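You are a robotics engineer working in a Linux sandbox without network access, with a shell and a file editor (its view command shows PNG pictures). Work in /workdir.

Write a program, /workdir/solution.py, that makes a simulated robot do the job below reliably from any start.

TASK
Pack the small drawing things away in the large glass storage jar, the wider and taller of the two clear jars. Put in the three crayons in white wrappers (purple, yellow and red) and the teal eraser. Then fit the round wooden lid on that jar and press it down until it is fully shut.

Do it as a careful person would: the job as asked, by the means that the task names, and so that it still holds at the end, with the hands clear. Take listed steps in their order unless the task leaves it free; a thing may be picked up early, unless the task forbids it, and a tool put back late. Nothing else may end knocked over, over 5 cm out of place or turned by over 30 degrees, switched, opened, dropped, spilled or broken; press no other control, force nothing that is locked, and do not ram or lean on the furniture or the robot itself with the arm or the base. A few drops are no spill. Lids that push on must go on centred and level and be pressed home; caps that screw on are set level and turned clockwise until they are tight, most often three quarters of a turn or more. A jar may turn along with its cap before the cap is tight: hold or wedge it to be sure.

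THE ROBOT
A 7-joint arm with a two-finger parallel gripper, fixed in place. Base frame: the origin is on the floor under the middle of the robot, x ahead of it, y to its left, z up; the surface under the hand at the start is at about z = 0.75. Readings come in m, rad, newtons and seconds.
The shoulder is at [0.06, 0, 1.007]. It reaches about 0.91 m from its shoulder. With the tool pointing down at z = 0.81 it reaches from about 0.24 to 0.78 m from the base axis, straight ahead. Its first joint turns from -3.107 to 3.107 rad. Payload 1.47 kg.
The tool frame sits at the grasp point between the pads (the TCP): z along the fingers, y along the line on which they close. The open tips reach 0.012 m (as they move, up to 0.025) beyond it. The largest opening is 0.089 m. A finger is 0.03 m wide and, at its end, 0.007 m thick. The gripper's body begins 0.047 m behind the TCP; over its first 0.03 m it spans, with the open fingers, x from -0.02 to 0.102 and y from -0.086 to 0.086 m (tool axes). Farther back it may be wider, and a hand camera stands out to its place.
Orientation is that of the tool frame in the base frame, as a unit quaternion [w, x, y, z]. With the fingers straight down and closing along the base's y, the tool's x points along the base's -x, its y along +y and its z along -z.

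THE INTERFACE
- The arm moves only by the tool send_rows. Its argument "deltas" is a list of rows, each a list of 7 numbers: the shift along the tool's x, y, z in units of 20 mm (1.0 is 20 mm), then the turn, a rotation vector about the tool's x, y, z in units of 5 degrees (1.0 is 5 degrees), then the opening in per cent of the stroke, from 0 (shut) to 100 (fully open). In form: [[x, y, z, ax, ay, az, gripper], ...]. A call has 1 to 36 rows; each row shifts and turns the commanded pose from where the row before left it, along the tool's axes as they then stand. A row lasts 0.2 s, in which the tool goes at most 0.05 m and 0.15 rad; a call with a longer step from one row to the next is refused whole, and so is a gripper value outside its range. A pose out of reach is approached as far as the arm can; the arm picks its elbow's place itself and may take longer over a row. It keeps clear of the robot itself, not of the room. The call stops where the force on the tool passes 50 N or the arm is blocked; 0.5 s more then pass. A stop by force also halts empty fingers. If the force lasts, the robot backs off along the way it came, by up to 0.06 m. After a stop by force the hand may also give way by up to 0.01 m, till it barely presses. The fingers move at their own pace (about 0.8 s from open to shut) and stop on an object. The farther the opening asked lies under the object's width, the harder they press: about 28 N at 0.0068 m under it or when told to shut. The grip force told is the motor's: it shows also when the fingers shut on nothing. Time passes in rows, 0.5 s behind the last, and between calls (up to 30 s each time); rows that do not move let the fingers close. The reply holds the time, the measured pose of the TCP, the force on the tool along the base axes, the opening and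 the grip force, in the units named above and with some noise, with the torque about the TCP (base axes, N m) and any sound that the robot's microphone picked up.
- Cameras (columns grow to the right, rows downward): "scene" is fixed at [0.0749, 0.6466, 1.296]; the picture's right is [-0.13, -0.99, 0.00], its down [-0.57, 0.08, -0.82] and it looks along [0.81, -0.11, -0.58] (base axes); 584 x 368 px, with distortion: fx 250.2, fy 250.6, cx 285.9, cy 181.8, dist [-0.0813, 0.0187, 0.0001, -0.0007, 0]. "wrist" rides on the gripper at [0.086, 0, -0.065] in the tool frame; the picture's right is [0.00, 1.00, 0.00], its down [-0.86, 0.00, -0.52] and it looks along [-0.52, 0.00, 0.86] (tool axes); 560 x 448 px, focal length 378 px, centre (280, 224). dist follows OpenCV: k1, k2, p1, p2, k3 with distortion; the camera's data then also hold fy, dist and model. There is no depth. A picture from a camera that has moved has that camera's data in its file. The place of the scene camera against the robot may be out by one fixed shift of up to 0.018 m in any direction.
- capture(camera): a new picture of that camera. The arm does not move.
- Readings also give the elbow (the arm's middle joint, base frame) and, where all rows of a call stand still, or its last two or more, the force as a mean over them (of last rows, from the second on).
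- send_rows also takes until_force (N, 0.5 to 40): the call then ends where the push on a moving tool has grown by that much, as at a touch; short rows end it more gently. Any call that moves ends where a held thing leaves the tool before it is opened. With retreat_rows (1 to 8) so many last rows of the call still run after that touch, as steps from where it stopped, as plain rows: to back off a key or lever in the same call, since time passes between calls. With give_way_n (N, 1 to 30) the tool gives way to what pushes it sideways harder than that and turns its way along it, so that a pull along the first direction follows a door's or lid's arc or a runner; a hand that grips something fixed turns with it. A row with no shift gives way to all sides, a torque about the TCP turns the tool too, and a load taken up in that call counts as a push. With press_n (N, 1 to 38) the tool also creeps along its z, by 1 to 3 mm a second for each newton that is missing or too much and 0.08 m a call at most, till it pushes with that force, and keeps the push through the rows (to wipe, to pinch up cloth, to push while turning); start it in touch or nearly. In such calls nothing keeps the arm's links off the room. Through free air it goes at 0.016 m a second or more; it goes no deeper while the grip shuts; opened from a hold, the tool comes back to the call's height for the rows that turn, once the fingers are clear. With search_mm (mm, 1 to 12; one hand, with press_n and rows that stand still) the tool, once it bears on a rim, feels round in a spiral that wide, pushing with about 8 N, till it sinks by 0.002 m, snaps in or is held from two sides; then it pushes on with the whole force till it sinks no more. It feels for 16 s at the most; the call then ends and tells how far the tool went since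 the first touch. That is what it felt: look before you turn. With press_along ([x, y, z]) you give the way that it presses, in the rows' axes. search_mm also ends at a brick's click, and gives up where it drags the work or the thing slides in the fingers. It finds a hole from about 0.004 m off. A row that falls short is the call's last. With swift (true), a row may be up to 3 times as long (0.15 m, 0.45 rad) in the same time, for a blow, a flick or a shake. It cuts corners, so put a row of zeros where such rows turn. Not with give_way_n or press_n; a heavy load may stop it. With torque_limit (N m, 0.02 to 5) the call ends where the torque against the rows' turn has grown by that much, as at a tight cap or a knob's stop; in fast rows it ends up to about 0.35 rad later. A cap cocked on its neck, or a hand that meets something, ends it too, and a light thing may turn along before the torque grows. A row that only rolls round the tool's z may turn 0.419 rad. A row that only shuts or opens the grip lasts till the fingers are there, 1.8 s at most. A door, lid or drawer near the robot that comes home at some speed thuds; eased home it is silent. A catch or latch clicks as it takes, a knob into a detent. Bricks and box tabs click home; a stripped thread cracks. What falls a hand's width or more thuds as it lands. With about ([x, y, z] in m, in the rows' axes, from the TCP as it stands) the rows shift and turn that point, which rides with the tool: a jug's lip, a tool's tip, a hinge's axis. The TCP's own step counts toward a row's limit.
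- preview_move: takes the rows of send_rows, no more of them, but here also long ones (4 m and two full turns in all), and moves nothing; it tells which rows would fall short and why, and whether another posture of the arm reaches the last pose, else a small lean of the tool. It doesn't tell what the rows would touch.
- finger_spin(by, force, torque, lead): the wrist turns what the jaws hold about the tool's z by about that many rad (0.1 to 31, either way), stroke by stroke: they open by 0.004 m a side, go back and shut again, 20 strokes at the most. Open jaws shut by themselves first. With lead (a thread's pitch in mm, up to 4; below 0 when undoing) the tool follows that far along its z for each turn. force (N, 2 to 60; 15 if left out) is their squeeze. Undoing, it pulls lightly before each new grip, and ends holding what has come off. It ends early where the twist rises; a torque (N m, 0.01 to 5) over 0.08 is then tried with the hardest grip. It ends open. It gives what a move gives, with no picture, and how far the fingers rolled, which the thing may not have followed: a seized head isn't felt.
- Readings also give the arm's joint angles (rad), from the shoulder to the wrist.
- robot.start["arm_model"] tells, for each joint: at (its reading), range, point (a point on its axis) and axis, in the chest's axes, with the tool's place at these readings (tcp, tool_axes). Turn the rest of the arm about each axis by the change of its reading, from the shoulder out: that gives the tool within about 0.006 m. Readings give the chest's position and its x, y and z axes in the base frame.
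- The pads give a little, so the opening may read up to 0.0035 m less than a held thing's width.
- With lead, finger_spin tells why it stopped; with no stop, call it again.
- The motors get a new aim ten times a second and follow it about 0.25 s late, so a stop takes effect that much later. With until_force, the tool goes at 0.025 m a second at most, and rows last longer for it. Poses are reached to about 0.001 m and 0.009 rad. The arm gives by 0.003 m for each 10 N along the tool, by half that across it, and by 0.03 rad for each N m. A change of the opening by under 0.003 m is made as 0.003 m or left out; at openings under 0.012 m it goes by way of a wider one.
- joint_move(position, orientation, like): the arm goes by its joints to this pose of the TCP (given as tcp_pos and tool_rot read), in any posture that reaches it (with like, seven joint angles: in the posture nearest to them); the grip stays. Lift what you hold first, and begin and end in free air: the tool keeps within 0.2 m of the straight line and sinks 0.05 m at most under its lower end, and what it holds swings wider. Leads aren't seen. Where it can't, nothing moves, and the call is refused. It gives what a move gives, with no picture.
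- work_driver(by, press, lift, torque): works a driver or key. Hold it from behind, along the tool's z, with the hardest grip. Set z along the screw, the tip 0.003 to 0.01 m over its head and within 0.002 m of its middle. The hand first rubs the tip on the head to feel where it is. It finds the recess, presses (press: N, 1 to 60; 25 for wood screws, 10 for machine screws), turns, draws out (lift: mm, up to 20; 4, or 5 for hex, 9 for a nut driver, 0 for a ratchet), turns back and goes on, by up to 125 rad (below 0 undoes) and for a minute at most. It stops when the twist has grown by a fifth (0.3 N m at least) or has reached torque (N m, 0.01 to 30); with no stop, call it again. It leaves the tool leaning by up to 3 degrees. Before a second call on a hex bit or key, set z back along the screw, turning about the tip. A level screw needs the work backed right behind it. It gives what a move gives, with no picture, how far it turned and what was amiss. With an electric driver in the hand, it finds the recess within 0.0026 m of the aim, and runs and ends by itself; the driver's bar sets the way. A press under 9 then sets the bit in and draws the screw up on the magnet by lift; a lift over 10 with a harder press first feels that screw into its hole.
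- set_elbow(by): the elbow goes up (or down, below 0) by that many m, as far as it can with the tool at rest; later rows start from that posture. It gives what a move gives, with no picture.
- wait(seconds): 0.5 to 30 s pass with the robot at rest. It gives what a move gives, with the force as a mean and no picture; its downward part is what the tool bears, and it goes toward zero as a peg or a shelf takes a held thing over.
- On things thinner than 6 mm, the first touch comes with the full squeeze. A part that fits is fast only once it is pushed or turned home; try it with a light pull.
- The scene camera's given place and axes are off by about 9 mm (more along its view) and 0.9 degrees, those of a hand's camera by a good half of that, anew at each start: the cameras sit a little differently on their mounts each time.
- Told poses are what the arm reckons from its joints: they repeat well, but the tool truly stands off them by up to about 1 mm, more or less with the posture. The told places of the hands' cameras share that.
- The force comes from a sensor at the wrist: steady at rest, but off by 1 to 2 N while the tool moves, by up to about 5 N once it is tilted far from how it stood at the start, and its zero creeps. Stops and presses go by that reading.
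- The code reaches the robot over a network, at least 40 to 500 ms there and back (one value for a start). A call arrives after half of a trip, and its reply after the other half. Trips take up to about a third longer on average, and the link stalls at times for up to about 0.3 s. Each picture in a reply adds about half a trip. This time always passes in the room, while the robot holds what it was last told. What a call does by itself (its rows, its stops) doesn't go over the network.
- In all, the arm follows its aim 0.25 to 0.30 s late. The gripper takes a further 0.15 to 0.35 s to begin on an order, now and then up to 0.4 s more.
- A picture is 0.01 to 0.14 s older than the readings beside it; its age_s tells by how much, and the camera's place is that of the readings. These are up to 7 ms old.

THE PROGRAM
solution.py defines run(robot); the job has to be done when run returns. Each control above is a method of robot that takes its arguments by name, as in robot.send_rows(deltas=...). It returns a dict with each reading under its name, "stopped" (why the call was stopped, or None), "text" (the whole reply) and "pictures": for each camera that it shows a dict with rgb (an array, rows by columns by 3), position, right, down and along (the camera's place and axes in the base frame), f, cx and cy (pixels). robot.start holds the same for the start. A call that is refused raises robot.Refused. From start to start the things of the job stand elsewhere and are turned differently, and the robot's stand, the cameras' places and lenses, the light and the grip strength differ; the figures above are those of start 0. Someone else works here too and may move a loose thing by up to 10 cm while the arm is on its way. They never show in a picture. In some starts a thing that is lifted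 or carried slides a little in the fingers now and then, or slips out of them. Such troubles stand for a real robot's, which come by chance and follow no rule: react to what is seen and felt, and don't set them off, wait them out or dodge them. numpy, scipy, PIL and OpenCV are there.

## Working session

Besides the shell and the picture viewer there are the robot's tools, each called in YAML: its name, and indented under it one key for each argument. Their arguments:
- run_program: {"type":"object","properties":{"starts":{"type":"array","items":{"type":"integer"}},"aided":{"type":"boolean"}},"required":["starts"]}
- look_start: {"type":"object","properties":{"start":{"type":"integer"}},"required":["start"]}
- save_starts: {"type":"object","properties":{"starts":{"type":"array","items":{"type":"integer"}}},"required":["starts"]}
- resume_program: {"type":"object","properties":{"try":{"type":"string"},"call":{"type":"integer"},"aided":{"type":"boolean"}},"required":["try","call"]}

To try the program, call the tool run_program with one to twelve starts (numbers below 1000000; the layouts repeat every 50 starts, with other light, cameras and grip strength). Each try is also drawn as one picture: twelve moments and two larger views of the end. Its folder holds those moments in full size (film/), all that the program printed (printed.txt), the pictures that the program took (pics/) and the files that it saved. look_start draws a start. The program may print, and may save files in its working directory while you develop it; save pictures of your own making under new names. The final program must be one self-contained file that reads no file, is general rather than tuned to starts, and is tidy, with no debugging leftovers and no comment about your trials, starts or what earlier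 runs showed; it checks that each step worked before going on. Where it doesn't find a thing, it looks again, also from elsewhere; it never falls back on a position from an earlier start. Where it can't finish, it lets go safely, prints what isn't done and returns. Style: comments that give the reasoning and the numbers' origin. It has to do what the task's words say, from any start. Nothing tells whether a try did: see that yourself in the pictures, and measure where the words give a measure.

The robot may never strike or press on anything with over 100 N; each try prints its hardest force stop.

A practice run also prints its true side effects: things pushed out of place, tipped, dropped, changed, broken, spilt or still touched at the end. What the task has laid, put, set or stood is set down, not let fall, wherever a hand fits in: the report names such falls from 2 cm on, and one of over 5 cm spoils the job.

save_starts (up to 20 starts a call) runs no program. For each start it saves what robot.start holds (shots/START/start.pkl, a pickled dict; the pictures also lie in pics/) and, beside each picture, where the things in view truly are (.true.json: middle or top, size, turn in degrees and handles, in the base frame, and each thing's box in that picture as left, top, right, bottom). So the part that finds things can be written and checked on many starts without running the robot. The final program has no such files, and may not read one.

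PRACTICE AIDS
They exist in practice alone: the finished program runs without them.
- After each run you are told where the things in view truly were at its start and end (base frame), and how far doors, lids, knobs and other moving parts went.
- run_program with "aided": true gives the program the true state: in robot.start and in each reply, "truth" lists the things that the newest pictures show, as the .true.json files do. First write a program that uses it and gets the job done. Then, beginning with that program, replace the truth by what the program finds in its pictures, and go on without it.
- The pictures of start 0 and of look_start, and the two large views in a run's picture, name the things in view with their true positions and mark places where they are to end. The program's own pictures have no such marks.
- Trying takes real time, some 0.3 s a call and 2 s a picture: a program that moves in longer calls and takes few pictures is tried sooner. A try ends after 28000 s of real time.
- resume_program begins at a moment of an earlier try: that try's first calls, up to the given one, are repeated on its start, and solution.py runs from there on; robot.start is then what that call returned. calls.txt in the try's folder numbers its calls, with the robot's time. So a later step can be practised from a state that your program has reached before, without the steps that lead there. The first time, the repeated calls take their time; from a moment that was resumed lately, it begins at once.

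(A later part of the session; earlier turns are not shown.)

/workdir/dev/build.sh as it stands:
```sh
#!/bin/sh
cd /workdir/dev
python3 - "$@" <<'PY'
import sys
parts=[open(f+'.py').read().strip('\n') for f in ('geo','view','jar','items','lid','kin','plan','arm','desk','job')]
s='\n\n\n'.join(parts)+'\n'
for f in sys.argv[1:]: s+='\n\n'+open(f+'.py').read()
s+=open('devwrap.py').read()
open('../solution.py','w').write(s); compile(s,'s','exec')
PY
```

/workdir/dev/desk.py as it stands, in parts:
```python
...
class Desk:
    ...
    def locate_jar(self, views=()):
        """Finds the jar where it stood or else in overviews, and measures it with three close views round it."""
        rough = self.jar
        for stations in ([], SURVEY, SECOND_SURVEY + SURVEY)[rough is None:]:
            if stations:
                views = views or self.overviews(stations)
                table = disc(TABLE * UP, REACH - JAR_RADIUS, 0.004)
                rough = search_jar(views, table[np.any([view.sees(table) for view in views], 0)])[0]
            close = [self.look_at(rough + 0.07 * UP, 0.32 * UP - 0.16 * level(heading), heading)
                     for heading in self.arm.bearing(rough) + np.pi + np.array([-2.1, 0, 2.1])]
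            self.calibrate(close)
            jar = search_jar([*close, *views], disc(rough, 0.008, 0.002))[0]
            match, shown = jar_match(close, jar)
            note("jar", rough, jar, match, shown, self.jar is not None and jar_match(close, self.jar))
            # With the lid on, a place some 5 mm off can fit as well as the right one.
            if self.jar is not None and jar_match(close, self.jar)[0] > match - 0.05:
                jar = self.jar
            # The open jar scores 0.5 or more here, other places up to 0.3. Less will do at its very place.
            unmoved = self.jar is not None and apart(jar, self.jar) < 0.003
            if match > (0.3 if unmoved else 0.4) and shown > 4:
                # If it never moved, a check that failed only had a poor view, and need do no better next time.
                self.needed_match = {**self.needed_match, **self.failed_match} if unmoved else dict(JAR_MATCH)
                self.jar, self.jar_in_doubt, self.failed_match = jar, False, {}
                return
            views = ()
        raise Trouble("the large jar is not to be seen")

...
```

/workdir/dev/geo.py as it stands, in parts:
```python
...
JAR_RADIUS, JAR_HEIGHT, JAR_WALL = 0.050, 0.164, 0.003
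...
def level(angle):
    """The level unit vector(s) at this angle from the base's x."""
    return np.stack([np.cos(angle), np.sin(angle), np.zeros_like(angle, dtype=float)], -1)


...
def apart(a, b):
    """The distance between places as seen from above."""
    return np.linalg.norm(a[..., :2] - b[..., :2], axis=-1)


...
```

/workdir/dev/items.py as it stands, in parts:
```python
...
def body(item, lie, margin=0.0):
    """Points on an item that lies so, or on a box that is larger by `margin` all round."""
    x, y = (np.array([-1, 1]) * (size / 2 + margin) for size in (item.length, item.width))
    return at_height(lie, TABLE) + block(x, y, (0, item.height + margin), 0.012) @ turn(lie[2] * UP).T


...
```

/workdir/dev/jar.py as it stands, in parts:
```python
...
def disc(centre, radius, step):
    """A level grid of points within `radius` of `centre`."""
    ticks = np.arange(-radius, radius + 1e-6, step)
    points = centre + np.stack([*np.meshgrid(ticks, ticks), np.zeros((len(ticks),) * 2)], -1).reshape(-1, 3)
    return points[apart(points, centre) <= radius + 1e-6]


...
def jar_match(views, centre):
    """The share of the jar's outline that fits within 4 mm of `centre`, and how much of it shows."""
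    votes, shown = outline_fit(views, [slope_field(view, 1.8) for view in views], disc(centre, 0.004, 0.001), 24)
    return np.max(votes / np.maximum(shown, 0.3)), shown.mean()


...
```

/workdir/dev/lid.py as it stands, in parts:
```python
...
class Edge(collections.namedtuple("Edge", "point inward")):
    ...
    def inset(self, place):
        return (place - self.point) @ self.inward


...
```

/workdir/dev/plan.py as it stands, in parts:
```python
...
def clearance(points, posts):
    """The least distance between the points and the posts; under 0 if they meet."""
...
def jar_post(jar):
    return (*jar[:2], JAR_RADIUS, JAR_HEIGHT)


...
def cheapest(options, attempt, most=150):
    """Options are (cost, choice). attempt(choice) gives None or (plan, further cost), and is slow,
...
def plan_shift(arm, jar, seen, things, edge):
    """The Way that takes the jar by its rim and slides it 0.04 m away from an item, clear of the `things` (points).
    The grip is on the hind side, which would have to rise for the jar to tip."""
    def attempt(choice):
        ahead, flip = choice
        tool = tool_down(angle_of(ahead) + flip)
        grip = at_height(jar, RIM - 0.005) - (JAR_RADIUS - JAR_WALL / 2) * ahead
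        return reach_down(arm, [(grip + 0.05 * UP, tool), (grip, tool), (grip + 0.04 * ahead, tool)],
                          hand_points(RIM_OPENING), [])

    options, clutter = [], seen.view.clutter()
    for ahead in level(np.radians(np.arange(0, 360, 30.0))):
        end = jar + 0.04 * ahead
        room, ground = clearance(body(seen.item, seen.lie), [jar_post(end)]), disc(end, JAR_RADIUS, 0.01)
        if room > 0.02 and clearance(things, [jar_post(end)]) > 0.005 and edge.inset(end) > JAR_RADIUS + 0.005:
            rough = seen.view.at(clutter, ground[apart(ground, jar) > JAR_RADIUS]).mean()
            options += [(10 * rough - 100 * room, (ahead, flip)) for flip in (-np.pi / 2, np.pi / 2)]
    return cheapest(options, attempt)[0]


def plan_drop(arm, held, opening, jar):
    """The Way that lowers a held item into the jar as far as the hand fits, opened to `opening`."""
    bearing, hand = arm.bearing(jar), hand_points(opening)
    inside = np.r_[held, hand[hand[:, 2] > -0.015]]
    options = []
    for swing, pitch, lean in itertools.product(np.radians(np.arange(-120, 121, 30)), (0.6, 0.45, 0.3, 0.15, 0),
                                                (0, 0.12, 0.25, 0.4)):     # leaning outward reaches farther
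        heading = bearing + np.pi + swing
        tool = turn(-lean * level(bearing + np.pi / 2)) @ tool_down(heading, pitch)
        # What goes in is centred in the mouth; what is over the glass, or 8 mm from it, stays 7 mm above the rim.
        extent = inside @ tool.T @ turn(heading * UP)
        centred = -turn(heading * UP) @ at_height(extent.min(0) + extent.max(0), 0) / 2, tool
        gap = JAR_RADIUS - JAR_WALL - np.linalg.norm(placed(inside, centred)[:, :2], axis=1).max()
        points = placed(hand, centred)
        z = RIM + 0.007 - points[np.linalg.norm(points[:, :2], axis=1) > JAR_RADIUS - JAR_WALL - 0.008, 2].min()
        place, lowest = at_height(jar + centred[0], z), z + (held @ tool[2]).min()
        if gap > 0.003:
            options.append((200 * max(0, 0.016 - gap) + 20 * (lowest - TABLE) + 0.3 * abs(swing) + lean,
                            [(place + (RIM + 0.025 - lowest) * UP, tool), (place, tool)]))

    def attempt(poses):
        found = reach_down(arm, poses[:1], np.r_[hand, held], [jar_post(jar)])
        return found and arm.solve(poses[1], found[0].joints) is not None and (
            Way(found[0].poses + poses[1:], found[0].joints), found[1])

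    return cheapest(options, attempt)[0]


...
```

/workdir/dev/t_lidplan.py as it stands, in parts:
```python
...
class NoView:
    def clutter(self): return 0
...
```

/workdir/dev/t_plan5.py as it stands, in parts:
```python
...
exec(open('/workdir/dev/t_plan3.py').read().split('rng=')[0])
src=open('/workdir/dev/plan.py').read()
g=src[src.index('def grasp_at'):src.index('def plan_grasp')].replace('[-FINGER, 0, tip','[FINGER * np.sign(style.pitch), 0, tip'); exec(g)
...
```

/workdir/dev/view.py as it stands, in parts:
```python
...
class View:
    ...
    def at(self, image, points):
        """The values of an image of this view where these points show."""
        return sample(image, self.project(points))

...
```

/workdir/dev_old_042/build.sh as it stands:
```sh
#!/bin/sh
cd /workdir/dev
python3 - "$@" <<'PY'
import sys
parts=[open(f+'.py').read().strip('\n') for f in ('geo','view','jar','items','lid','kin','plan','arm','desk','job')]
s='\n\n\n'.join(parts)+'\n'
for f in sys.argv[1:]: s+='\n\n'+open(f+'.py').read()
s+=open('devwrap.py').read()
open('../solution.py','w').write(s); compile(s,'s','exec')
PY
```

run_program:
  starts: [1,2,3,4,5,7]
  aided: true

```text
start 1: the program ran to its end; ended at 453 s after 247 calls; force stops 0; side effects: none; picture: runs/043_start1/film.png
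truly, at the start (base frame, m): crayon middle [0.202, 0.555, 0.754], turned -121.0 degrees; glass storage jar middle [0.428, 0.319, 0.832], turned 36.0 degrees; crayon middle [0.429, 0.558, 0.754], turned 92.0 degrees; crayon middle [0.125, 0.699, 0.754], turned -117.0 degrees; eraser middle [0.251, 0.678, 0.756], turned -54.0 degrees
truly, at the end (base frame, m): crayon middle [0.471, 0.427, 0.759], turned 13.0 degrees; glass storage jar middle [0.47, 0.429, 0.832], turned 37.0 degrees; crayon middle [0.472, 0.428, 0.774], turned 68.0 degrees; lid middle [0.47, 0.429, 0.917], turned 176.0 degrees; bamboo slats middle [0.576, 0.667, 0.762], turned to 47.8 degrees (shut 48.0, open 0.0); bamboo slats middle [0.565, 0.678, 0.756], turned to -8.8 degrees (shut -9.0, open 0.0); bamboo slats middle [0.573, 0.67, 0.751], turned to -0.0 degrees (shut 30.0, open 0.0); bamboo slats middle [0.553, 0.69, 0.754], turned to -17.0 degrees (shut -17.0, open 0.0); bamboo brush roll middle [0.548, 0.695, 0.751], turned 135.0 degrees; bamboo slats middle [0.541, 0.702, 0.754], turned to 0.0 degrees (shut 30.0, open 0.0); bamboo slats middle [0.525, 0.718, 0.754], turned to -33.7 degrees (shut -34.0, open 0.0); bamboo slats middle [0.523, 0.721, 0.751], turned to -0.0 degrees (shut 30.0, open 0.0); bamboo slats middle [0.514, 0.73, 0.759], turned to 33.7 degrees (shut 34.0, open 0.0); bamboo slats middle [0.501, 0.742, 0.764], turned to 2.3 degrees (shut 30.0, open 0.0); bamboo slats middle [0.488, 0.755, 0.763], turned to 62.3 degrees (shut 62.0, open 0.0); bamboo slats middle [0.499, 0.745, 0.751], turned to 0.0 degrees (shut 30.0, open 0.0)
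truly, parts that move: wooden paint box lid turns from 0 (shut) to 112 (open) degrees: 112 at the start, 112 to 112 on the way, 112 at the end; bamboo slats turns from 100 (shut) to 0 (open) degrees: 100.2 at the start, 100.2 to 100.2 on the way, 100.2 at the end; bamboo slats turns from 58 (shut) to 0 (open) degrees: 57.9 at the start, 57.9 to 57.9 on the way, 57.9 at the end; bamboo slats turns from 48 (shut) to 0 (open) degrees: 47.8 at the start, 47.8 to 47.8 on the way, 47.8 at the end; bamboo slats turns from 30 (shut) to 0 (open) degrees: -0 at the start, -0 to -0 on the way, -0 at the end; bamboo slats turns from -9 (shut) to 0 (open) degrees: -8.8 at the start, -8.8 to -8.8 on the way, -8.8 at the end; bamboo slats turns from 48 (shut) to 0 (open) degrees: 47.8 at the start, 47.8 to 47.8 on the way, 47.8 at the end; bamboo slats turns from -17 (shut) to 0 (open) degrees: -17 at the start, -17 to -17 on the way, -17 at the end
yellow crayon: the fingers missed it; trying again

start 2: the program ran to its end; ended at 402 s after 235 calls; force stops 0; side effects: none; picture: runs/043_start2/film.png
truly, at the start (base frame, m): crayon middle [0.344, 0.407, 0.754], turned 63.0 degrees; glass storage jar middle [0.472, 0.346, 0.832], turned 166.0 degrees; crayon middle [0.183, 0.462, 0.754], turned 126.0 degrees; crayon middle [0.288, 0.496, 0.754], turned -3.0 degrees; eraser middle [0.249, 0.581, 0.756], turned 2.0 degrees
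truly, at the end (base frame, m): crayon middle [0.431, 0.351, 0.77], turned 29.0 degrees; glass storage jar middle [0.426, 0.359, 0.832], turned 162.0 degrees; crayon middle [0.429, 0.358, 0.759], turned 63.0 degrees; crayon middle [0.422, 0.36, 0.764], turned -104.0 degrees; eraser middle [0.404, 0.362, 0.761], turned 77.0 degrees; lid middle [0.426, 0.359, 0.917], turned -178.0 degrees; bamboo slats middle [0.55, 0.622, 0.763], turned to 100.2 degrees (shut 100.0, open 0.0); bamboo slats middle [0.541, 0.632, 0.762], turned to 47.8 degrees (shut 48.0, open 0.0); bamboo slats middle [0.529, 0.643, 0.756], turned to -8.8 degrees (shut -9.0, open 0.0); bamboo slats middle [0.538, 0.635, 0.751], turned to -0.0 degrees (shut 30.0, open 0.0); bamboo slats middle [0.517, 0.655, 0.754], turned to -17.0 degrees (shut -17.0, open 0.0); bamboo brush roll middle [0.513, 0.66, 0.751], turned 135.0 degrees; bamboo slats middle [0.505, 0.667, 0.754], turned to 0.0 degrees (shut 30.0, open 0.0); bamboo slats middle [0.49, 0.683, 0.754], turned to -33.7 degrees (shut -34.0, open 0.0); bamboo slats middle [0.487, 0.685, 0.751], turned to -0.0 degrees (shut 30.0, open 0.0); bamboo slats middle [0.478, 0.694, 0.759], turned to 33.7 degrees (shut 34.0, open 0.0)
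truly, parts that move: wooden paint box lid turns from 0 (shut) to 112 (open) degrees: 112 at the start, 112 to 112 on the way, 112 at the end; brass hook turns from 0 (shut) to 80 (open) degrees: 80 at the start, 80 to 80 on the way, 80 at the end; bamboo slats turns from 100 (shut) to 0 (open) degrees: 100.2 at the start, 100.2 to 100.2 on the way, 100.2 at the end; bamboo slats turns from 58 (shut) to 0 (open) degrees: 57.9 at the start, 57.9 to 57.9 on the way, 57.9 at the end; bamboo slats turns from 48 (shut) to 0 (open) degrees: 47.8 at the start, 47.8 to 47.8 on the way, 47.8 at the end; bamboo slats turns from 30 (shut) to 0 (open) degrees: -0 at the start, -0 to -0 on the way, -0 at the end; bamboo slats turns from -9 (shut) to 0 (open) degrees: -8.8 at the start, -8.8 to -8.8 on the way, -8.8 at the end; bamboo slats turns from -17 (shut) to 0 (open) degrees: -17 at the start, -17 to -17 on the way, -17 at the end
purple crayon: the fingers missed it; trying again

start 3: the program ran to its end; ended at 427 s after 241 calls; force stops 0; side effects: none; picture: runs/043_start3/film.png
truly, at the start (base frame, m): crayon middle [0.376, 0.441, 0.754], turned 29.0 degrees; glass storage jar middle [0.354, 0.279, 0.832], turned -122.0 degrees; crayon middle [0.237, 0.493, 0.754], turned 122.0 degrees; crayon middle [0.154, 0.648, 0.754], turned -108.0 degrees; eraser middle [0.179, 0.397, 0.756], turned 105.0 degrees; lid middle [0.502, 0.191, 0.763], turned 135.0 degrees
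truly, at the end (base frame, m): crayon middle [0.396, 0.341, 0.767], turned 152.0 degrees; glass storage jar middle [0.399, 0.347, 0.832], turned -123.0 degrees; crayon middle [0.4, 0.346, 0.759], turned 28.0 degrees; crayon middle [0.4, 0.353, 0.765], turned -6.0 degrees; eraser middle [0.392, 0.321, 0.771], turned -13.0 degrees; lid middle [0.399, 0.347, 0.917], turned 174.0 degrees; blue paintbrush middle [0.694, 0.331, 0.852], turned -5.0 degrees; wooden paint box lid middle [0.591, 0.542, 0.837], turned to 112.0 degrees (shut 0.0, open 112.0); glass jar middle [0.661, 0.442, 0.802], turned 135.0 degrees; yellow paintbrush middle [0.745, 0.334, 0.852], turned 115.0 degrees; bamboo slats middle [0.479, 0.622, 0.763], turned to 100.2 degrees (shut 100.0, open 0.0); brush pot middle [0.721, 0.318, 0.805], turned 135.0 degrees; bamboo slats middle [0.47, 0.632, 0.762], turned to 47.8 degrees (shut 48.0, open 0.0); bamboo slats middle [0.467, 0.635, 0.751], turned to -0.0 degrees (shut 30.0, open 0.0); bamboo slats middle [0.459, 0.643, 0.756], turned to -8.8 degrees (shut -9.0, open 0.0); bamboo slats middle [0.447, 0.655, 0.754], turned to -17.0 degrees (shut -17.0, open 0.0)
truly, parts that move: brass hook turns from 0 (shut) to 80 (open) degrees: 80 at the start, 80 to 80 on the way, 80 at the end; wooden paint box lid turns from 0 (shut) to 112 (open) degrees: 112 at the start, 112 to 112 on the way, 112 at the end; water mist bottle trigger turns from 0 (shut) to 20 (open) degrees: -0 at the start, -0 to -0 on the way, -0 at the end; bamboo slats turns from 100 (shut) to 0 (open) degrees: 100.2 at the start, 100.2 to 100.2 on the way, 100.2 at the end; bamboo slats turns from 58 (shut) to 0 (open) degrees: 57.9 at the start, 57.9 to 57.9 on the way, 57.9 at the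 end; bamboo slats turns from 48 (shut) to 0 (open) degrees: 47.8 at the start, 47.8 to 47.8 on the way, 47.8 at the end; bamboo slats turns from 30 (shut) to 0 (open) degrees: -0 at the start, -0 to -0 on the way, -0 at the end; bamboo slats turns from -9 (shut) to 0 (open) degrees: -8.8 at the start, -8.8 to -8.8 on the way, -8.8 at the end

start 4: the program ran to its end; ended at 426 s after 231 calls; force stops 0; side effects: none; picture: runs/043_start4/film.png
truly, at the start (base frame, m): crayon middle [0.325, 0.32, 0.754], turned 118.0 degrees; glass storage jar middle [0.346, 0.458, 0.832], turned 149.0 degrees; crayon middle [0.353, 0.612, 0.754], turned -94.0 degrees; crayon middle [0.203, 0.534, 0.754], turned -68.0 degrees; eraser middle [0.521, 0.455, 0.756], turned 102.0 degrees
truly, at the end (base frame, m): crayon middle [0.418, 0.46, 0.759], turned 79.0 degrees; glass storage jar middle [0.416, 0.46, 0.832], turned 153.0 degrees; crayon middle [0.413, 0.456, 0.766], turned 150.0 degrees; crayon middle [0.41, 0.468, 0.771], turned -147.0 degrees; eraser middle [0.397, 0.439, 0.786], turned -93.0 degrees; lid middle [0.416, 0.46, 0.917], turned -170.0 degrees; wooden paint box lid middle [0.697, 0.506, 0.837], turned to 112.0 degrees (shut 0.0, open 112.0); bamboo slats middle [0.576, 0.596, 0.762], turned to 47.8 degrees (shut 48.0, open 0.0); bamboo slats middle [0.585, 0.587, 0.763], turned to 100.2 degrees (shut 100.0, open 0.0); bamboo slats middle [0.565, 0.608, 0.756], turned to -8.8 degrees (shut -9.0, open 0.0); bamboo slats middle [0.553, 0.62, 0.754], turned to -17.0 degrees (shut -17.0, open 0.0); bamboo slats middle [0.541, 0.632, 0.754], turned to 0.0 degrees (shut 30.0, open 0.0); bamboo slats middle [0.573, 0.599, 0.751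], turned to -0.0 degrees (shut 30.0, open 0.0); bamboo slats middle [0.501, 0.671, 0.764], turned to 2.3 degrees (shut 30.0, open 0.0); bamboo brush roll middle [0.548, 0.624, 0.751], turned 135.0 degrees; bamboo slats middle [0.514, 0.659, 0.759], turned to 33.7 degrees (shut 34.0, open 0.0)
truly, parts that move: wooden paint box lid turns from 0 (shut) to 112 (open) degrees: 112 at the start, 112 to 112 on the way, 112 at the end; brass hook turns from 0 (shut) to 80 (open) degrees: 80 at the start, 80 to 80 on the way, 80 at the end; bamboo slats turns from 100 (shut) to 0 (open) degrees: 100.2 at the start, 100.2 to 100.2 on the way, 100.2 at the end; bamboo slats turns from 48 (shut) to 0 (open) degrees: 47.8 at the start, 47.8 to 47.8 on the way, 47.8 at the end; bamboo slats turns from 58 (shut) to 0 (open) degrees: 57.9 at the start, 57.9 to 57.9 on the way, 57.9 at the end; bamboo slats turns from -9 (shut) to 0 (open) degrees: -8.8 at the start, -8.8 to -8.8 on the way, -8.8 at the end; bamboo slats turns from 30 (shut) to 0 (open) degrees: -0 at the start, -0 to -0 on the way, -0 at the end; bamboo slats turns from -17 (shut) to 0 (open) degrees: -17 at the start, -17 to -17 on the way, -17 at the end

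start 5: the program ran to its end; ended at 30 s after 18 calls; force stops 0; side effects: none; picture: runs/043_start5/film.png
truly, at the start (base frame, m): crayon middle [0.375, 0.296, 0.754], turned -166.0 degrees; glass storage jar middle [0.442, 0.192, 0.832], turned -153.0 degrees; crayon middle [0.315, 0.421, 0.754], turned 91.0 degrees; crayon middle [0.105, 0.523, 0.754], turned -107.0 degrees; eraser middle [0.173, 0.581, 0.756], turned 117.0 degrees
truly, at the end (base frame, m): crayon middle [0.375, 0.296, 0.754], turned -166.0 degrees; glass storage jar middle [0.442, 0.192, 0.832], turned -153.0 degrees; crayon middle [0.315, 0.421, 0.754], turned 91.0 degrees; crayon middle [0.105, 0.523, 0.754], turned -107.0 degrees; eraser middle [0.173, 0.581, 0.756], turned 117.0 degrees; lid middle [0.573, 0.12, 0.763], turned 135.0 degrees; wooden paint box lid middle [0.662, 0.471, 0.837], turned to 112.0 degrees (shut 0.0, open 112.0); blue paintbrush middle [0.765, 0.26, 0.852], turned -5.0 degrees
truly, parts that move: wooden paint box lid turns from 0 (shut) to 112 (open) degrees: 112 at the start, 112 to 112 on the way, 112 at the end; bamboo slats turns from 100 (shut) to 0 (open) degrees: 100.2 at the start, 100.2 to 100.2 on the way, 100.2 at the end; bamboo slats turns from 48 (shut) to 0 (open) degrees: 47.8 at the start, 47.8 to 47.8 on the way, 47.8 at the end; brass hook turns from 0 (shut) to 80 (open) degrees: 80 at the start, 80 to 80 on the way, 80 at the end; bamboo slats turns from 58 (shut) to 0 (open) degrees: 57.9 at the start, 57.9 to 57.9 on the way, 57.9 at the end

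start 7: the program ran to its end; ended at 370 s after 219 calls; force stops 0; side effects: none; picture: runs/043_start7/film.png
truly, at the start (base frame, m): crayon middle [0.422, 0.284, 0.754], turned 74.0 degrees; glass storage jar middle [0.276, 0.463, 0.832], turned 138.0 degrees; crayon middle [0.238, 0.687, 0.754], turned -75.0 degrees; crayon middle [0.1, 0.7, 0.754], turned 22.0 degrees; eraser middle [0.186, 0.59, 0.756], turned -20.0 degrees
truly, at the end (base frame, m): crayon middle [0.179, 0.521, 0.759], turned -113.0 degrees; glass storage jar middle [0.181, 0.521, 0.832], turned 140.0 degrees; crayon middle [0.189, 0.523, 0.765], turned -78.0 degrees; eraser middle [0.186, 0.59, 0.756], turned -20.0 degrees; lid middle [0.181, 0.521, 0.917], turned -145.0 degrees; eraser middle [0.325, 0.764, 0.756], turned 165.0 degrees; bamboo slats middle [0.417, 0.755, 0.763], turned to 62.3 degrees (shut 62.0, open 0.0); bamboo slats middle [0.43, 0.742, 0.764], turned to 2.3 degrees (shut 30.0, open 0.0); bamboo slats middle [0.41, 0.763, 0.757], turned to 115.5 degrees (shut 115.0, open 0.0); bamboo slats middle [0.443, 0.73, 0.759], turned to 33.7 degrees (shut 34.0, open 0.0)
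truly, parts that move: wooden paint box lid turns from 0 (shut) to 112 (open) degrees: 112 at the start, 112 to 112 on the way, 112 at the end; brass hook turns from 0 (shut) to 80 (open) degrees: 80 at the start, 80 to 80 on the way, 80 at the end; bamboo slats turns from 100 (shut) to 0 (open) degrees: 100.2 at the start, 100.2 to 100.2 on the way, 100.2 at the end; bamboo slats turns from 48 (shut) to 0 (open) degrees: 47.8 at the start, 47.8 to 47.8 on the way, 47.8 at the end; bamboo slats turns from 58 (shut) to 0 (open) degrees: 57.9 at the start, 57.9 to 57.9 on the way, 57.9 at the end; bamboo slats turns from 30 (shut) to 0 (open) degrees: 2.3 at the start, 2.3 to 2.3 on the way, 2.3 at the end; bamboo slats turns from 34 (shut) to 0 (open) degrees: 33.7 at the start, 33.7 to 33.7 on the way, 33.7 at the end; bamboo slats turns from -9 (shut) to 0 (open) degrees: -8.8 at the start, -8.8 to -8.8 on the way, -8.8 at the end
yellow crayon: the fingers missed it; trying again
packing: the hand finds no way there; trying again
```

```bash
cd /workdir; for s in 1 2 3 4 5 7; do echo "== $s"; grep -E "HARNESS|\] rim|shifted|PRINT|plan_shift|\] jar \[|stopped" runs/043_start$s/notes.txt | cut -c1-200 | head -24; tail -2 runs/043_start$s/notes.txt; done
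```

```text
== 1
[19] jar [0.4283 0.3178 0.75  ] [0.4285 0.3192 0.75  ] 0.661 7.916 False
[19] HARNESS 1 [0.4497 0.462  0.75  ] yellow
[26] rim 0.0061 [0.1, 0.0, -0.2]
[28] shifted [-0.0004 -0.0022 -0.0001] 0.0063 [-0.3, -1.3, -0.3]
[42] jar [0.4497 0.462  0.75  ] [0.4503 0.4577 0.75  ] 0.740 9.600 (np.float64(0.7250683977699313), np.float64(9.599944196428574))
[42] HARNESS jar [0. 0. 0.]
[95] jar [0.4497 0.462  0.75  ] [0.4501 0.4574 0.75  ] 0.675 9.600 (np.float64(0.6695292411224116), np.float64(9.599878510974705))
[130] plan plan_shift -4.099
[137] rim 0.0061 [0.4, -1.0, 0.0]
[138] shifted [-0.0002 -0.0004  0.0009] 0.0061 [-0.6, 0.6, -0.1]
[150] jar [0.4694 0.4269 0.75  ] [0.4699 0.429  0.75  ] 0.701 9.600 (np.float64(0.6944453432279379), np.float64(9.599973426870752))
[161] PRINT yellow crayon: the fingers missed it; trying again
[219]    stopped: stopped in row 10: the force on the tool changed by as much as was asked; the commanded po
[236]    stopped: stopped in row 12: the force on the tool changed by as much as was asked; the commanded po
[247]    stopped: stopped in row 14: the force on the tool changed by as much as was asked; the commanded po
[247] feel [ 0.0005 -0.0005  0.0008] [-0.1, -0.1, 0.3]
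[248] True
== 2
[19] jar [0.4729 0.3485 0.75  ] [0.4726 0.3477 0.75  ] 0.647 9.600 False
[19] HARNESS 1 [0.3933 0.3786 0.75  ] purple
[28] rim 0.0061 [0.0, 1.1, 0.3]
[29] shifted [-0.0018  0.0002  0.0011] 0.0061 [1.1, -0.2, 0.5]
[43] jar [0.3933 0.3786 0.75  ] [0.394  0.3804 0.75  ] 0.634 9.600 (np.float64(0.6386158516032893), np.float64(9.600000000000003))
[43] HARNESS jar [0. 0. 0.]
[116] plan plan_shift -4.356
[122] rim 0.0053 [0.3, 0.0, 0.1]
[123] shifted [-0.0006  0.0007  0.0012] 0.0053 [-1.3, 0.9, 0.7]
[135] jar [0.4273 0.3593 0.75  ] [0.4256 0.3616 0.75  ] 0.715 9.598 (np.float64(0.7133061655157037), np.float64(9.58659011944622))
[145]    stopped: stopped in row 15: the force on the tool changed by as much as was asked; the commanded po
[147] PRINT purple crayon: the fingers missed it; trying again
[148]    stopped: stopped in row 3: the held thing left the tool; the commanded pose is now the measured one
[207]    stopped: stopped in row 10: the force on the tool changed by as much as was asked; the commanded po
[224]    stopped: stopped in row 12: the force on the tool changed by as much as was asked; the commanded po
[235]    stopped: stopped in row 13: the force on the tool changed by as much as was asked; the commanded po
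[235] feel [0.0006 0.0004 0.0008] [-0.3, -0.4, 0.5]
[236] True
== 3
[19] jar [0.3541 0.279  0.75  ] [0.3542 0.2794 0.75  ] 0.821 9.374 False
[19] HARNESS 8 [0.3813 0.3787 0.75  ] purple
[26] rim 0.0054 [-0.1, -0.2, 0.1]
[27] shifted [-0.0002 -0.0008  0.0002] 0.0061 [-0.2, -0.9, 0.0]
[41] jar [0.3813 0.3787 0.75  ] [0.3814 0.3758 0.75  ] 0.723 9.600 (np.float64(0.7192439966468128), np.float64(9.600000000000003))
[41] HARNESS jar [0. 0. 0.]
[112] plan plan_shift -4.204
[117] rim 0.0054 [0.8, -0.4, 0.2]
[118] shifted [-0.001  -0.0002  0.0001] 0.0054 [-0.1, -0.1, -1.3]
[130] jar [0.4003 0.3438 0.75  ] [0.3991 0.3479 0.75  ] 0.716 9.557 (np.float64(0.6760657275759479), np.float64(9.575186925356084))
[184]    stopped: stopped in row 10: the force on the tool changed by as much as was asked; the commanded po
[200]    stopped: stopped in row 10: the force on the tool changed by as much as was asked; the commanded po
[205]    stopped: stopped in row 15: the force on the tool changed by as much as was asked; the commanded po
[206]    stopped: stopped in row 5: the force on the tool changed by as much as was asked; the commanded pos
[221] jar [0.4003 0.3438 0.75  ] [0.3996 0.3472 0.75  ] 0.563 7.813 (np.float64(0.5498276599790023), np.float64(7.922600280346515))
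[232]    stopped: stopped in row 10: the force on the tool changed by as much as was asked; the commanded po
[241]    stopped: stopped in row 12: the force on the tool changed by as much as was asked; the commanded po
[241] feel [ 0.0003 -0.      0.0011] [0.1, -0.4, 0.6]
[242] True
== 4
[19] jar [0.3469 0.4599 0.75  ] [0.3469 0.4594 0.75  ] 0.686 9.600 False
[19] HARNESS 1 [0.4537 0.4579 0.75  ] teal
[27] rim 0.0065 [1.2, 0.2, -0.2]
[28] shifted [0.0007 0.0005 0.0005] 0.0065 [-0.7, -0.1, -0.6]
[42] jar [0.4537 0.4579 0.75  ] [0.4527 0.4603 0.75  ] 0.713 8.489 (np.float64(0.6972353738407261), np.float64(8.586219341252129))
[42] HARNESS jar [0. 0. 0.]
[95] jar [0.4537 0.4579 0.75  ] [0.4528 0.4602 0.75  ] 0.685 8.088 (np.float64(0.6718725233945315), np.float64(8.1903351868091))
[131] plan plan_shift -4.290
[136] rim 0.0065 [-0.3, -0.2, 0.4]
[137] shifted [ 0.0003 -0.0003  0.0011] 0.0065 [1.4, -0.7, 0.7]
[149] jar [0.414  0.4575 0.75  ] [0.4169 0.4581 0.75  ] 0.668 9.112 (np.float64(0.6792915161544577), np.float64(9.22055522892751))
[204]    stopped: stopped in row 11: the force on the tool changed by as much as was asked; the commanded po
[221]    stopped: stopped in row 10: the force on the tool changed by as much as was asked; the commanded po
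[231]    stopped: stopped in row 14: the force on the tool changed by as much as was asked; the commanded po
[231] feel [-0.0002  0.0006  0.0006] [-0.1, -0.6, 0.3]
[232] True
== 5
[19] jar [0.4423 0.1917 0.75  ] [0.4424 0.1923 0.75  ] 0.766 9.315 False
[19] HARNESS 0 None purple
[19] enter lid [0.5739 0.1198 0.775 ] 1.000
[19] HARNESS 0 None purple
== 7
[19] jar [0.2756 0.4627 0.75  ] [0.2758 0.4625 0.75  ] 0.839 9.566 False
[19] HARNESS 4 [0.1802 0.5212 0.75  ] teal
[26] rim 0.0055 [0.2, -1.0, 0.7]
[28] shifted [-0.0014  0.0013 -0.0004] 0.0055 [0.2, -0.1, 0.3]
[42] jar [0.1802 0.5212 0.75  ] [0.1794 0.5204 0.75  ] 0.641 8.815 (np.float64(0.6359910444729858), np.float64(8.85160393747343))
[42] HARNESS jar [0. 0. 0.]
[71] jar [0.1802 0.5212 0.75  ] [0.1794 0.52   0.75  ] 0.629 8.798 (np.float64(0.6304335435820903), np.float64(8.85754884473321))
[119] PRINT yellow crayon: the fingers missed it; trying again
[120]    stopped: stopped in row 3: the held thing left the tool; the commanded pose is now the measured one
[158] PRINT packing: the hand finds no way there; trying again
[192]    stopped: stopped in row 11: the force on the tool changed by as much as was asked; the commanded po
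[209]    stopped: stopped in row 14: the force on the tool changed by as much as was asked; the commanded po
[219]    stopped: stopped in row 14: the force on the tool changed by as much as was asked; the commanded po
[219] feel [ 0.     -0.0001  0.0004] [0.0, -0.2, 0.8]
[220] True
```

View /workdir/runs/043_start7/film.png

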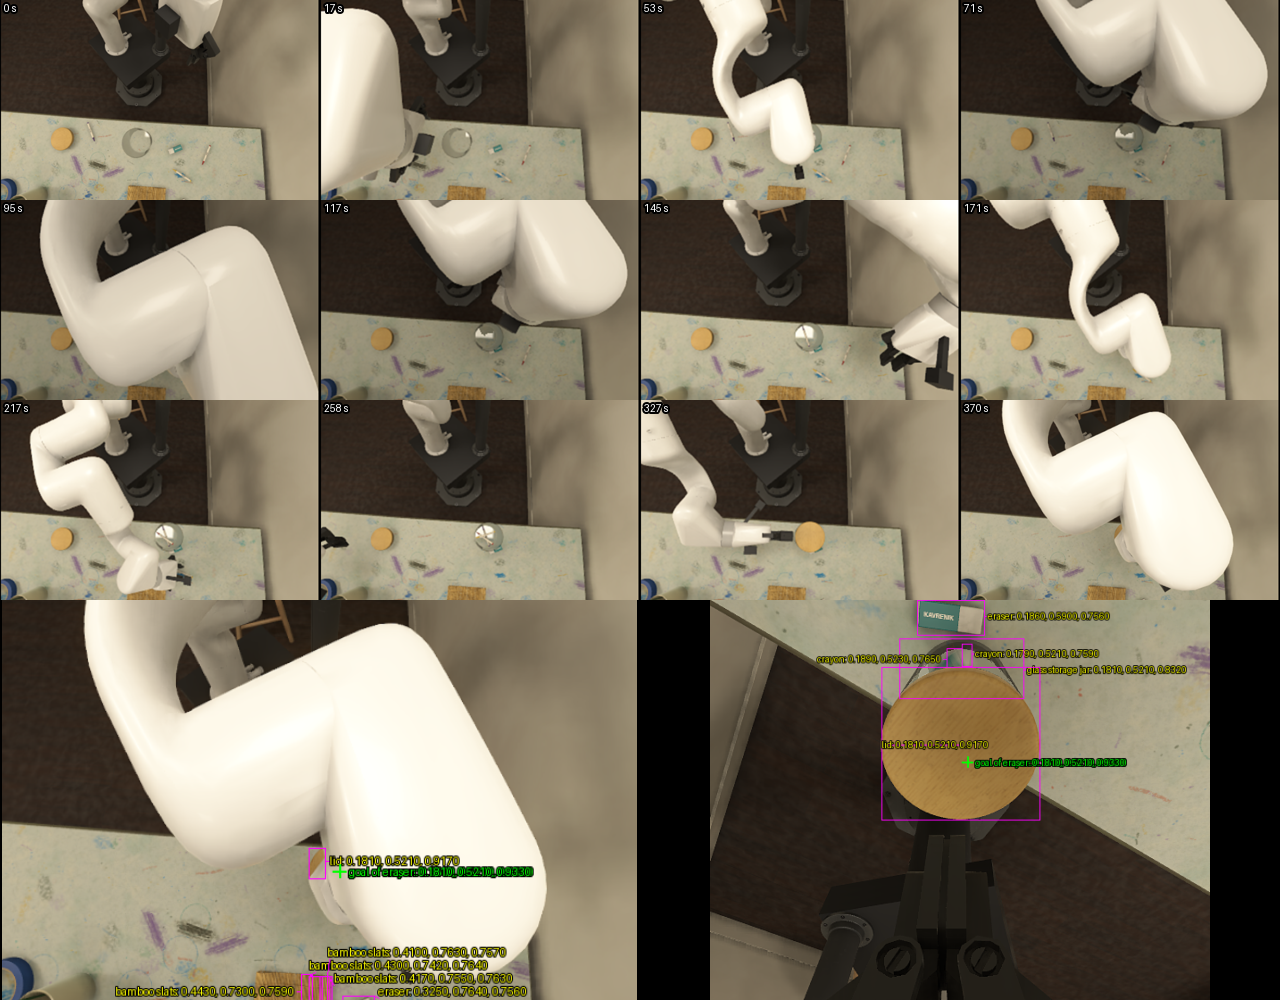

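```bash
cd /workdir; python3 - <<'PY'
p='dev/plan.py'; s=open(p).read()
old=s[s.index("    options, clutter = [], seen.view.clutter()"):s.index("def plan_drop")]
new='''    options, clutter, lying = [], seen.view.clutter(), body(seen.item, seen.lie)
    for ahead in level(np.radians(np.arange(0, 360, 15.0))):
        end = jar + 0.04 * ahead
        gain, ground = clearance(lying, [jar_post(end)]) - clearance(lying, [jar_post(jar)]), disc(end, JAR_RADIUS, 0.01)
        if gain > 0.003 and clearance(things, [jar_post(end)]) > 0.003 and edge.inset(end) > JAR_RADIUS:
            rough = seen.view.at(clutter, ground[apart(ground, jar) > JAR_RADIUS]).mean()
            options += [(10 * rough - 100 * gain, (ahead, flip)) for flip in (-np.pi / 2, np.pi / 2)]
    return cheapest(options, attempt)[0]


'''
s=s.replace(old,new); open(p,'w').write(s)
p='dev/desk.py'; s=open(p).read()
s=s.replace("if self.jar is not None and jar_match(close, self.jar)[0] > match - 0.05:","if self.jar is not None and self.lid is None and jar_match(close, self.jar)[0] > match - 0.05:")
open(p,'w').write(s)
PY
dev/build.sh x10
```

```text
(no output)
```

run_program:
  starts: [7,8,9,10]
  aided: true

```text
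start 7: the program ran to its end; ended at 381 s after 228 calls; force stops 0; side effects: none; picture: runs/044_start7/film.png
truly, at the start (base frame, m): crayon middle [0.422, 0.284, 0.754], turned 74.0 degrees; glass storage jar middle [0.276, 0.463, 0.832], turned 138.0 degrees; crayon middle [0.238, 0.687, 0.754], turned -75.0 degrees; crayon middle [0.1, 0.7, 0.754], turned 22.0 degrees; eraser middle [0.186, 0.59, 0.756], turned -20.0 degrees
truly, at the end (base frame, m): crayon middle [0.239, 0.484, 0.759], turned -98.0 degrees; glass storage jar middle [0.236, 0.484, 0.832], turned 110.0 degrees; crayon middle [0.237, 0.489, 0.775], turned -159.0 degrees; lid middle [0.236, 0.484, 0.917], turned -152.0 degrees; eraser middle [0.325, 0.764, 0.756], turned 165.0 degrees; bamboo slats middle [0.43, 0.742, 0.764], turned to 2.3 degrees (shut 30.0, open 0.0); bamboo slats middle [0.443, 0.73, 0.759], turned to 33.7 degrees (shut 34.0, open 0.0); bamboo slats middle [0.417, 0.755, 0.763], turned to 62.3 degrees (shut 62.0, open 0.0); bamboo slats middle [0.505, 0.667, 0.762], turned to 47.8 degrees (shut 48.0, open 0.0); bamboo slats middle [0.454, 0.718, 0.754], turned to -33.7 degrees (shut -34.0, open 0.0); bamboo slats middle [0.47, 0.702, 0.754], turned to 0.0 degrees (shut 30.0, open 0.0); bamboo slats middle [0.515, 0.658, 0.763], turned to 100.2 degrees (shut 100.0, open 0.0); bamboo slats middle [0.494, 0.678, 0.756], turned to -8.8 degrees (shut -9.0, open 0.0); bamboo slats middle [0.482, 0.69, 0.754], turned to -17.0 degrees (shut -17.0, open 0.0); bamboo slats middle [0.452, 0.721, 0.751], turned to -0.0 degrees (shut 30.0, open 0.0); bamboo slats middle [0.41, 0.763, 0.757], turned to 115.5 degrees (shut 115.0, open 0.0)
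truly, parts that move: wooden paint box lid turns from 0 (shut) to 112 (open) degrees: 112 at the start, 112 to 112 on the way, 112 at the end; brass hook turns from 0 (shut) to 80 (open) degrees: 80 at the start, 80 to 80 on the way, 80 at the end; bamboo slats turns from 100 (shut) to 0 (open) degrees: 100.2 at the start, 100.2 to 100.2 on the way, 100.2 at the end; bamboo slats turns from 48 (shut) to 0 (open) degrees: 47.8 at the start, 47.8 to 47.8 on the way, 47.8 at the end; bamboo slats turns from 58 (shut) to 0 (open) degrees: 57.9 at the start, 57.9 to 57.9 on the way, 57.9 at the end; bamboo slats turns from 30 (shut) to 0 (open) degrees: 2.3 at the start, 2.3 to 2.3 on the way, 2.3 at the end; bamboo slats turns from 34 (shut) to 0 (open) degrees: 33.7 at the start, 33.7 to 33.7 on the way, 33.7 at the end; bamboo slats turns from -9 (shut) to 0 (open) degrees: -8.8 at the start, -8.8 to -8.8 on the way, -8.8 at the end

start 8: the program ran to its end; ended at 524 s after 284 calls; force stops 0; side effects: none; picture: runs/044_start8/film.png
truly, at the start (base frame, m): crayon middle [0.246, 0.448, 0.754], turned -155.0 degrees; glass storage jar middle [0.535, 0.417, 0.832], turned 156.0 degrees; crayon middle [0.204, 0.501, 0.754], turned -173.0 degrees; crayon middle [0.245, 0.722, 0.754], turned -46.0 degrees; eraser middle [0.334, 0.363, 0.756], turned -74.0 degrees
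truly, at the end (base frame, m): crayon middle [0.432, 0.398, 0.759], turned 25.0 degrees; glass storage jar middle [0.431, 0.4, 0.832], turned 157.0 degrees; crayon middle [0.441, 0.394, 0.772], turned -117.0 degrees; eraser middle [0.412, 0.411, 0.77], turned -119.0 degrees; lid middle [0.431, 0.4, 0.917], turned -175.0 degrees; brass hook middle [0.6, 0.568, 0.899], turned to 80.0 degrees (shut 0.0, open 80.0); wooden paint box lid middle [0.627, 0.577, 0.837], turned to 112.0 degrees (shut 0.0, open 112.0); blue paintbrush middle [0.73, 0.366, 0.852], turned -5.0 degrees; glass jar middle [0.697, 0.477, 0.802], turned 135.0 degrees; green paintbrush middle [0.759, 0.324, 0.851], turned -126.0 degrees; bamboo slats middle [0.515, 0.658, 0.763], turned to 100.2 degrees (shut 100.0, open 0.0); bamboo slats middle [0.517, 0.655, 0.756], turned to 57.9 degrees (shut 58.0, open 0.0); bamboo slats middle [0.505, 0.667, 0.762], turned to 47.8 degrees (shut 48.0, open 0.0); yellow paintbrush middle [0.78, 0.37, 0.852], turned 115.0 degrees; bamboo slats middle [0.502, 0.67, 0.751], turned to -0.0 degrees (shut 30.0, open 0.0); bamboo slats middle [0.494, 0.678, 0.756], turned to -8.8 degrees (shut -9.0, open 0.0)
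truly, parts that move: brass hook turns from 0 (shut) to 80 (open) degrees: 80 at the start, 80 to 80 on the way, 80 at the end; wooden paint box lid turns from 0 (shut) to 112 (open) degrees: 112 at the start, 112 to 112 on the way, 112 at the end; bamboo slats turns from 100 (shut) to 0 (open) degrees: 100.2 at the start, 100.2 to 100.2 on the way, 100.2 at the end; bamboo slats turns from 100 (shut) to 0 (open) degrees: 100.2 at the start, 100.2 to 100.2 on the way, 100.2 at the end; bamboo slats turns from 58 (shut) to 0 (open) degrees: 57.9 at the start, 57.9 to 57.9 on the way, 57.9 at the end; bamboo slats turns from 48 (shut) to 0 (open) degrees: 47.8 at the start, 47.8 to 47.8 on the way, 47.8 at the end; bamboo slats turns from 30 (shut) to 0 (open) degrees: -0 at the start, -0 to -0 on the way, -0 at the end; bamboo slats turns from -9 (shut) to 0 (open) degrees: -8.8 at the start, -8.8 to -8.8 on the way, -8.8 at the end
purple crayon: it slipped out of the fingers; trying again
red crayon: it slipped out of the fingers; trying again
red crayon: it slipped out of the fingers; trying again

start 9: the program ran to its end; ended at 495 s after 228 calls; force stops 0; side effects: none; picture: runs/044_start9/film.png
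truly, at the start (base frame, m): crayon middle [0.122, 0.498, 0.754], turned -69.0 degrees; glass storage jar middle [0.262, 0.418, 0.832], turned -171.0 degrees; crayon middle [0.264, 0.626, 0.754], turned 122.0 degrees; crayon middle [0.042, 0.599, 0.754], turned -158.0 degrees; eraser middle [0.431, 0.404, 0.756], turned -60.0 degrees
truly, at the end (base frame, m): glass storage jar middle [0.329, 0.507, 0.832], turned -167.0 degrees; crayon middle [0.322, 0.509, 0.763], turned -102.0 degrees; eraser middle [0.308, 0.513, 0.761], turned -103.0 degrees; lid middle [0.329, 0.507, 0.917], turned -159.0 degrees; bamboo slats middle [0.479, 0.622, 0.763], turned to 100.2 degrees (shut 100.0, open 0.0); bamboo slats middle [0.47, 0.632, 0.762], turned to 47.8 degrees (shut 48.0, open 0.0); bamboo slats middle [0.459, 0.643, 0.756], turned to -8.8 degrees (shut -9.0, open 0.0); bamboo slats middle [0.447, 0.655, 0.754], turned to -17.0 degrees (shut -17.0, open 0.0); bamboo slats middle [0.435, 0.667, 0.754], turned to 0.0 degrees (shut 30.0, open 0.0); bamboo slats middle [0.467, 0.635, 0.751], turned to -0.0 degrees (shut 30.0, open 0.0); bamboo brush roll middle [0.442, 0.66, 0.751], turned 135.0 degrees
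truly, parts that move: brass hook turns from 0 (shut) to 80 (open) degrees: 80 at the start, 80 to 80 on the way, 80 at the end; wooden paint box lid turns from 0 (shut) to 112 (open) degrees: 112 at the start, 112 to 112 on the way, 112 at the end; bamboo slats turns from 100 (shut) to 0 (open) degrees: 100.2 at the start, 100.2 to 100.2 on the way, 100.2 at the end; bamboo slats turns from 48 (shut) to 0 (open) degrees: 47.8 at the start, 47.8 to 47.8 on the way, 47.8 at the end; bamboo slats turns from 58 (shut) to 0 (open) degrees: 57.9 at the start, 57.9 to 57.9 on the way, 57.9 at the end; bamboo slats turns from -9 (shut) to 0 (open) degrees: -8.8 at the start, -8.8 to -8.8 on the way, -8.8 at the end; bamboo slats turns from -17 (shut) to 0 (open) degrees: -17 at the start, -17 to -17 on the way, -17 at the end; bamboo slats turns from 30 (shut) to 0 (open) degrees: 2.3 at the start, 2.3 to 2.3 on the way, 2.3 at the end
yellow crayon: the fingers missed it; trying again

start 10: the program crashed; ended at 34 s after 18 calls; force stops 0; side effects: none; picture: runs/044_start10/film.png
truly, at the start (base frame, m): crayon middle [0.41, 0.352, 0.754], turned 108.0 degrees; glass storage jar middle [0.521, 0.511, 0.832], turned 63.0 degrees; crayon middle [0.393, 0.608, 0.754], turned -66.0 degrees; crayon middle [0.1, 0.61, 0.754], turned -40.0 degrees; eraser middle [0.206, 0.711, 0.756], turned -168.0 degrees
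truly, at the end (base frame, m): crayon middle [0.41, 0.352, 0.754], turned 108.0 degrees; glass storage jar middle [0.521, 0.511, 0.832], turned 63.0 degrees; crayon middle [0.393, 0.608, 0.754], turned -66.0 degrees; crayon middle [0.1, 0.61, 0.754], turned -40.0 degrees; eraser middle [0.206, 0.711, 0.756], turned -168.0 degrees; brass hook middle [0.636, 0.604, 0.899], turned to 80.0 degrees (shut 0.0, open 80.0); wooden paint box lid middle [0.662, 0.612, 0.837], turned to 112.0 degrees (shut 0.0, open 112.0); bamboo slats middle [0.55, 0.693, 0.763], turned to 100.2 degrees (shut 100.0, open 0.0); bamboo slats middle [0.541, 0.703, 0.762], turned to 47.8 degrees (shut 48.0, open 0.0); bamboo slats middle [0.552, 0.691, 0.756], turned to 57.9 degrees (shut 58.0, open 0.0); bamboo slats middle [0.529, 0.714, 0.756], turned to -8.8 degrees (shut -9.0, open 0.0); bamboo slats middle [0.538, 0.705, 0.751], turned to -0.0 degrees (shut 30.0, open 0.0); bamboo slats middle [0.517, 0.726, 0.754], turned to -17.0 degrees (shut -17.0, open 0.0); bamboo brush roll middle [0.513, 0.73, 0.751], turned 135.0 degrees; bamboo slats middle [0.505, 0.738, 0.754], turned to 0.0 degrees (shut 30.0, open 0.0); blue paintbrush middle [0.765, 0.401, 0.852], turned -5.0 degrees
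truly, parts that move: wooden paint box lid turns from 0 (shut) to 112 (open) degrees: 112 at the start, 112 to 112 on the way, 112 at the end; bamboo slats turns from 100 (shut) to 0 (open) degrees: 100.2 at the start, 100.2 to 100.2 on the way, 100.2 at the end; bamboo slats turns from 58 (shut) to 0 (open) degrees: 57.9 at the start, 57.9 to 57.9 on the way, 57.9 at the end; bamboo slats turns from 48 (shut) to 0 (open) degrees: 47.8 at the start, 47.8 to 47.8 on the way, 47.8 at the end; bamboo slats turns from 30 (shut) to 0 (open) degrees: -0 at the start, -0 to -0 on the way, -0 at the end; brass hook turns from 0 (shut) to 80 (open) degrees: 80 at the start, 80 to 80 on the way, 80 at the end; bamboo slats turns from -9 (shut) to 0 (open) degrees: -8.8 at the start, -8.8 to -8.8 on the way, -8.8 at the end; bamboo slats turns from -17 (shut) to 0 (open) degrees: -17 at the start, -17 to -17 on the way, -17 at the end
Traceback (most recent call last):
  File "solution.py", line 1902, in run
    _run(_Spy(robot))
    ~~~~^^^^^^^^^^^^^
  File "solution.py", line 1841, in run
    way = cheapest([(0, -np.pi / 2), (0, np.pi / 2)], attempt)[0]
          ~~~~~~~~^^^^^^^^^^^^^^^^^^^^^^^^^^^^^^^^^^^^^^^^^^^^
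  File "solution.py", line 795, in cheapest
    raise Trouble("the hand finds no way there")
<run_path>.Trouble: the hand finds no way there
```

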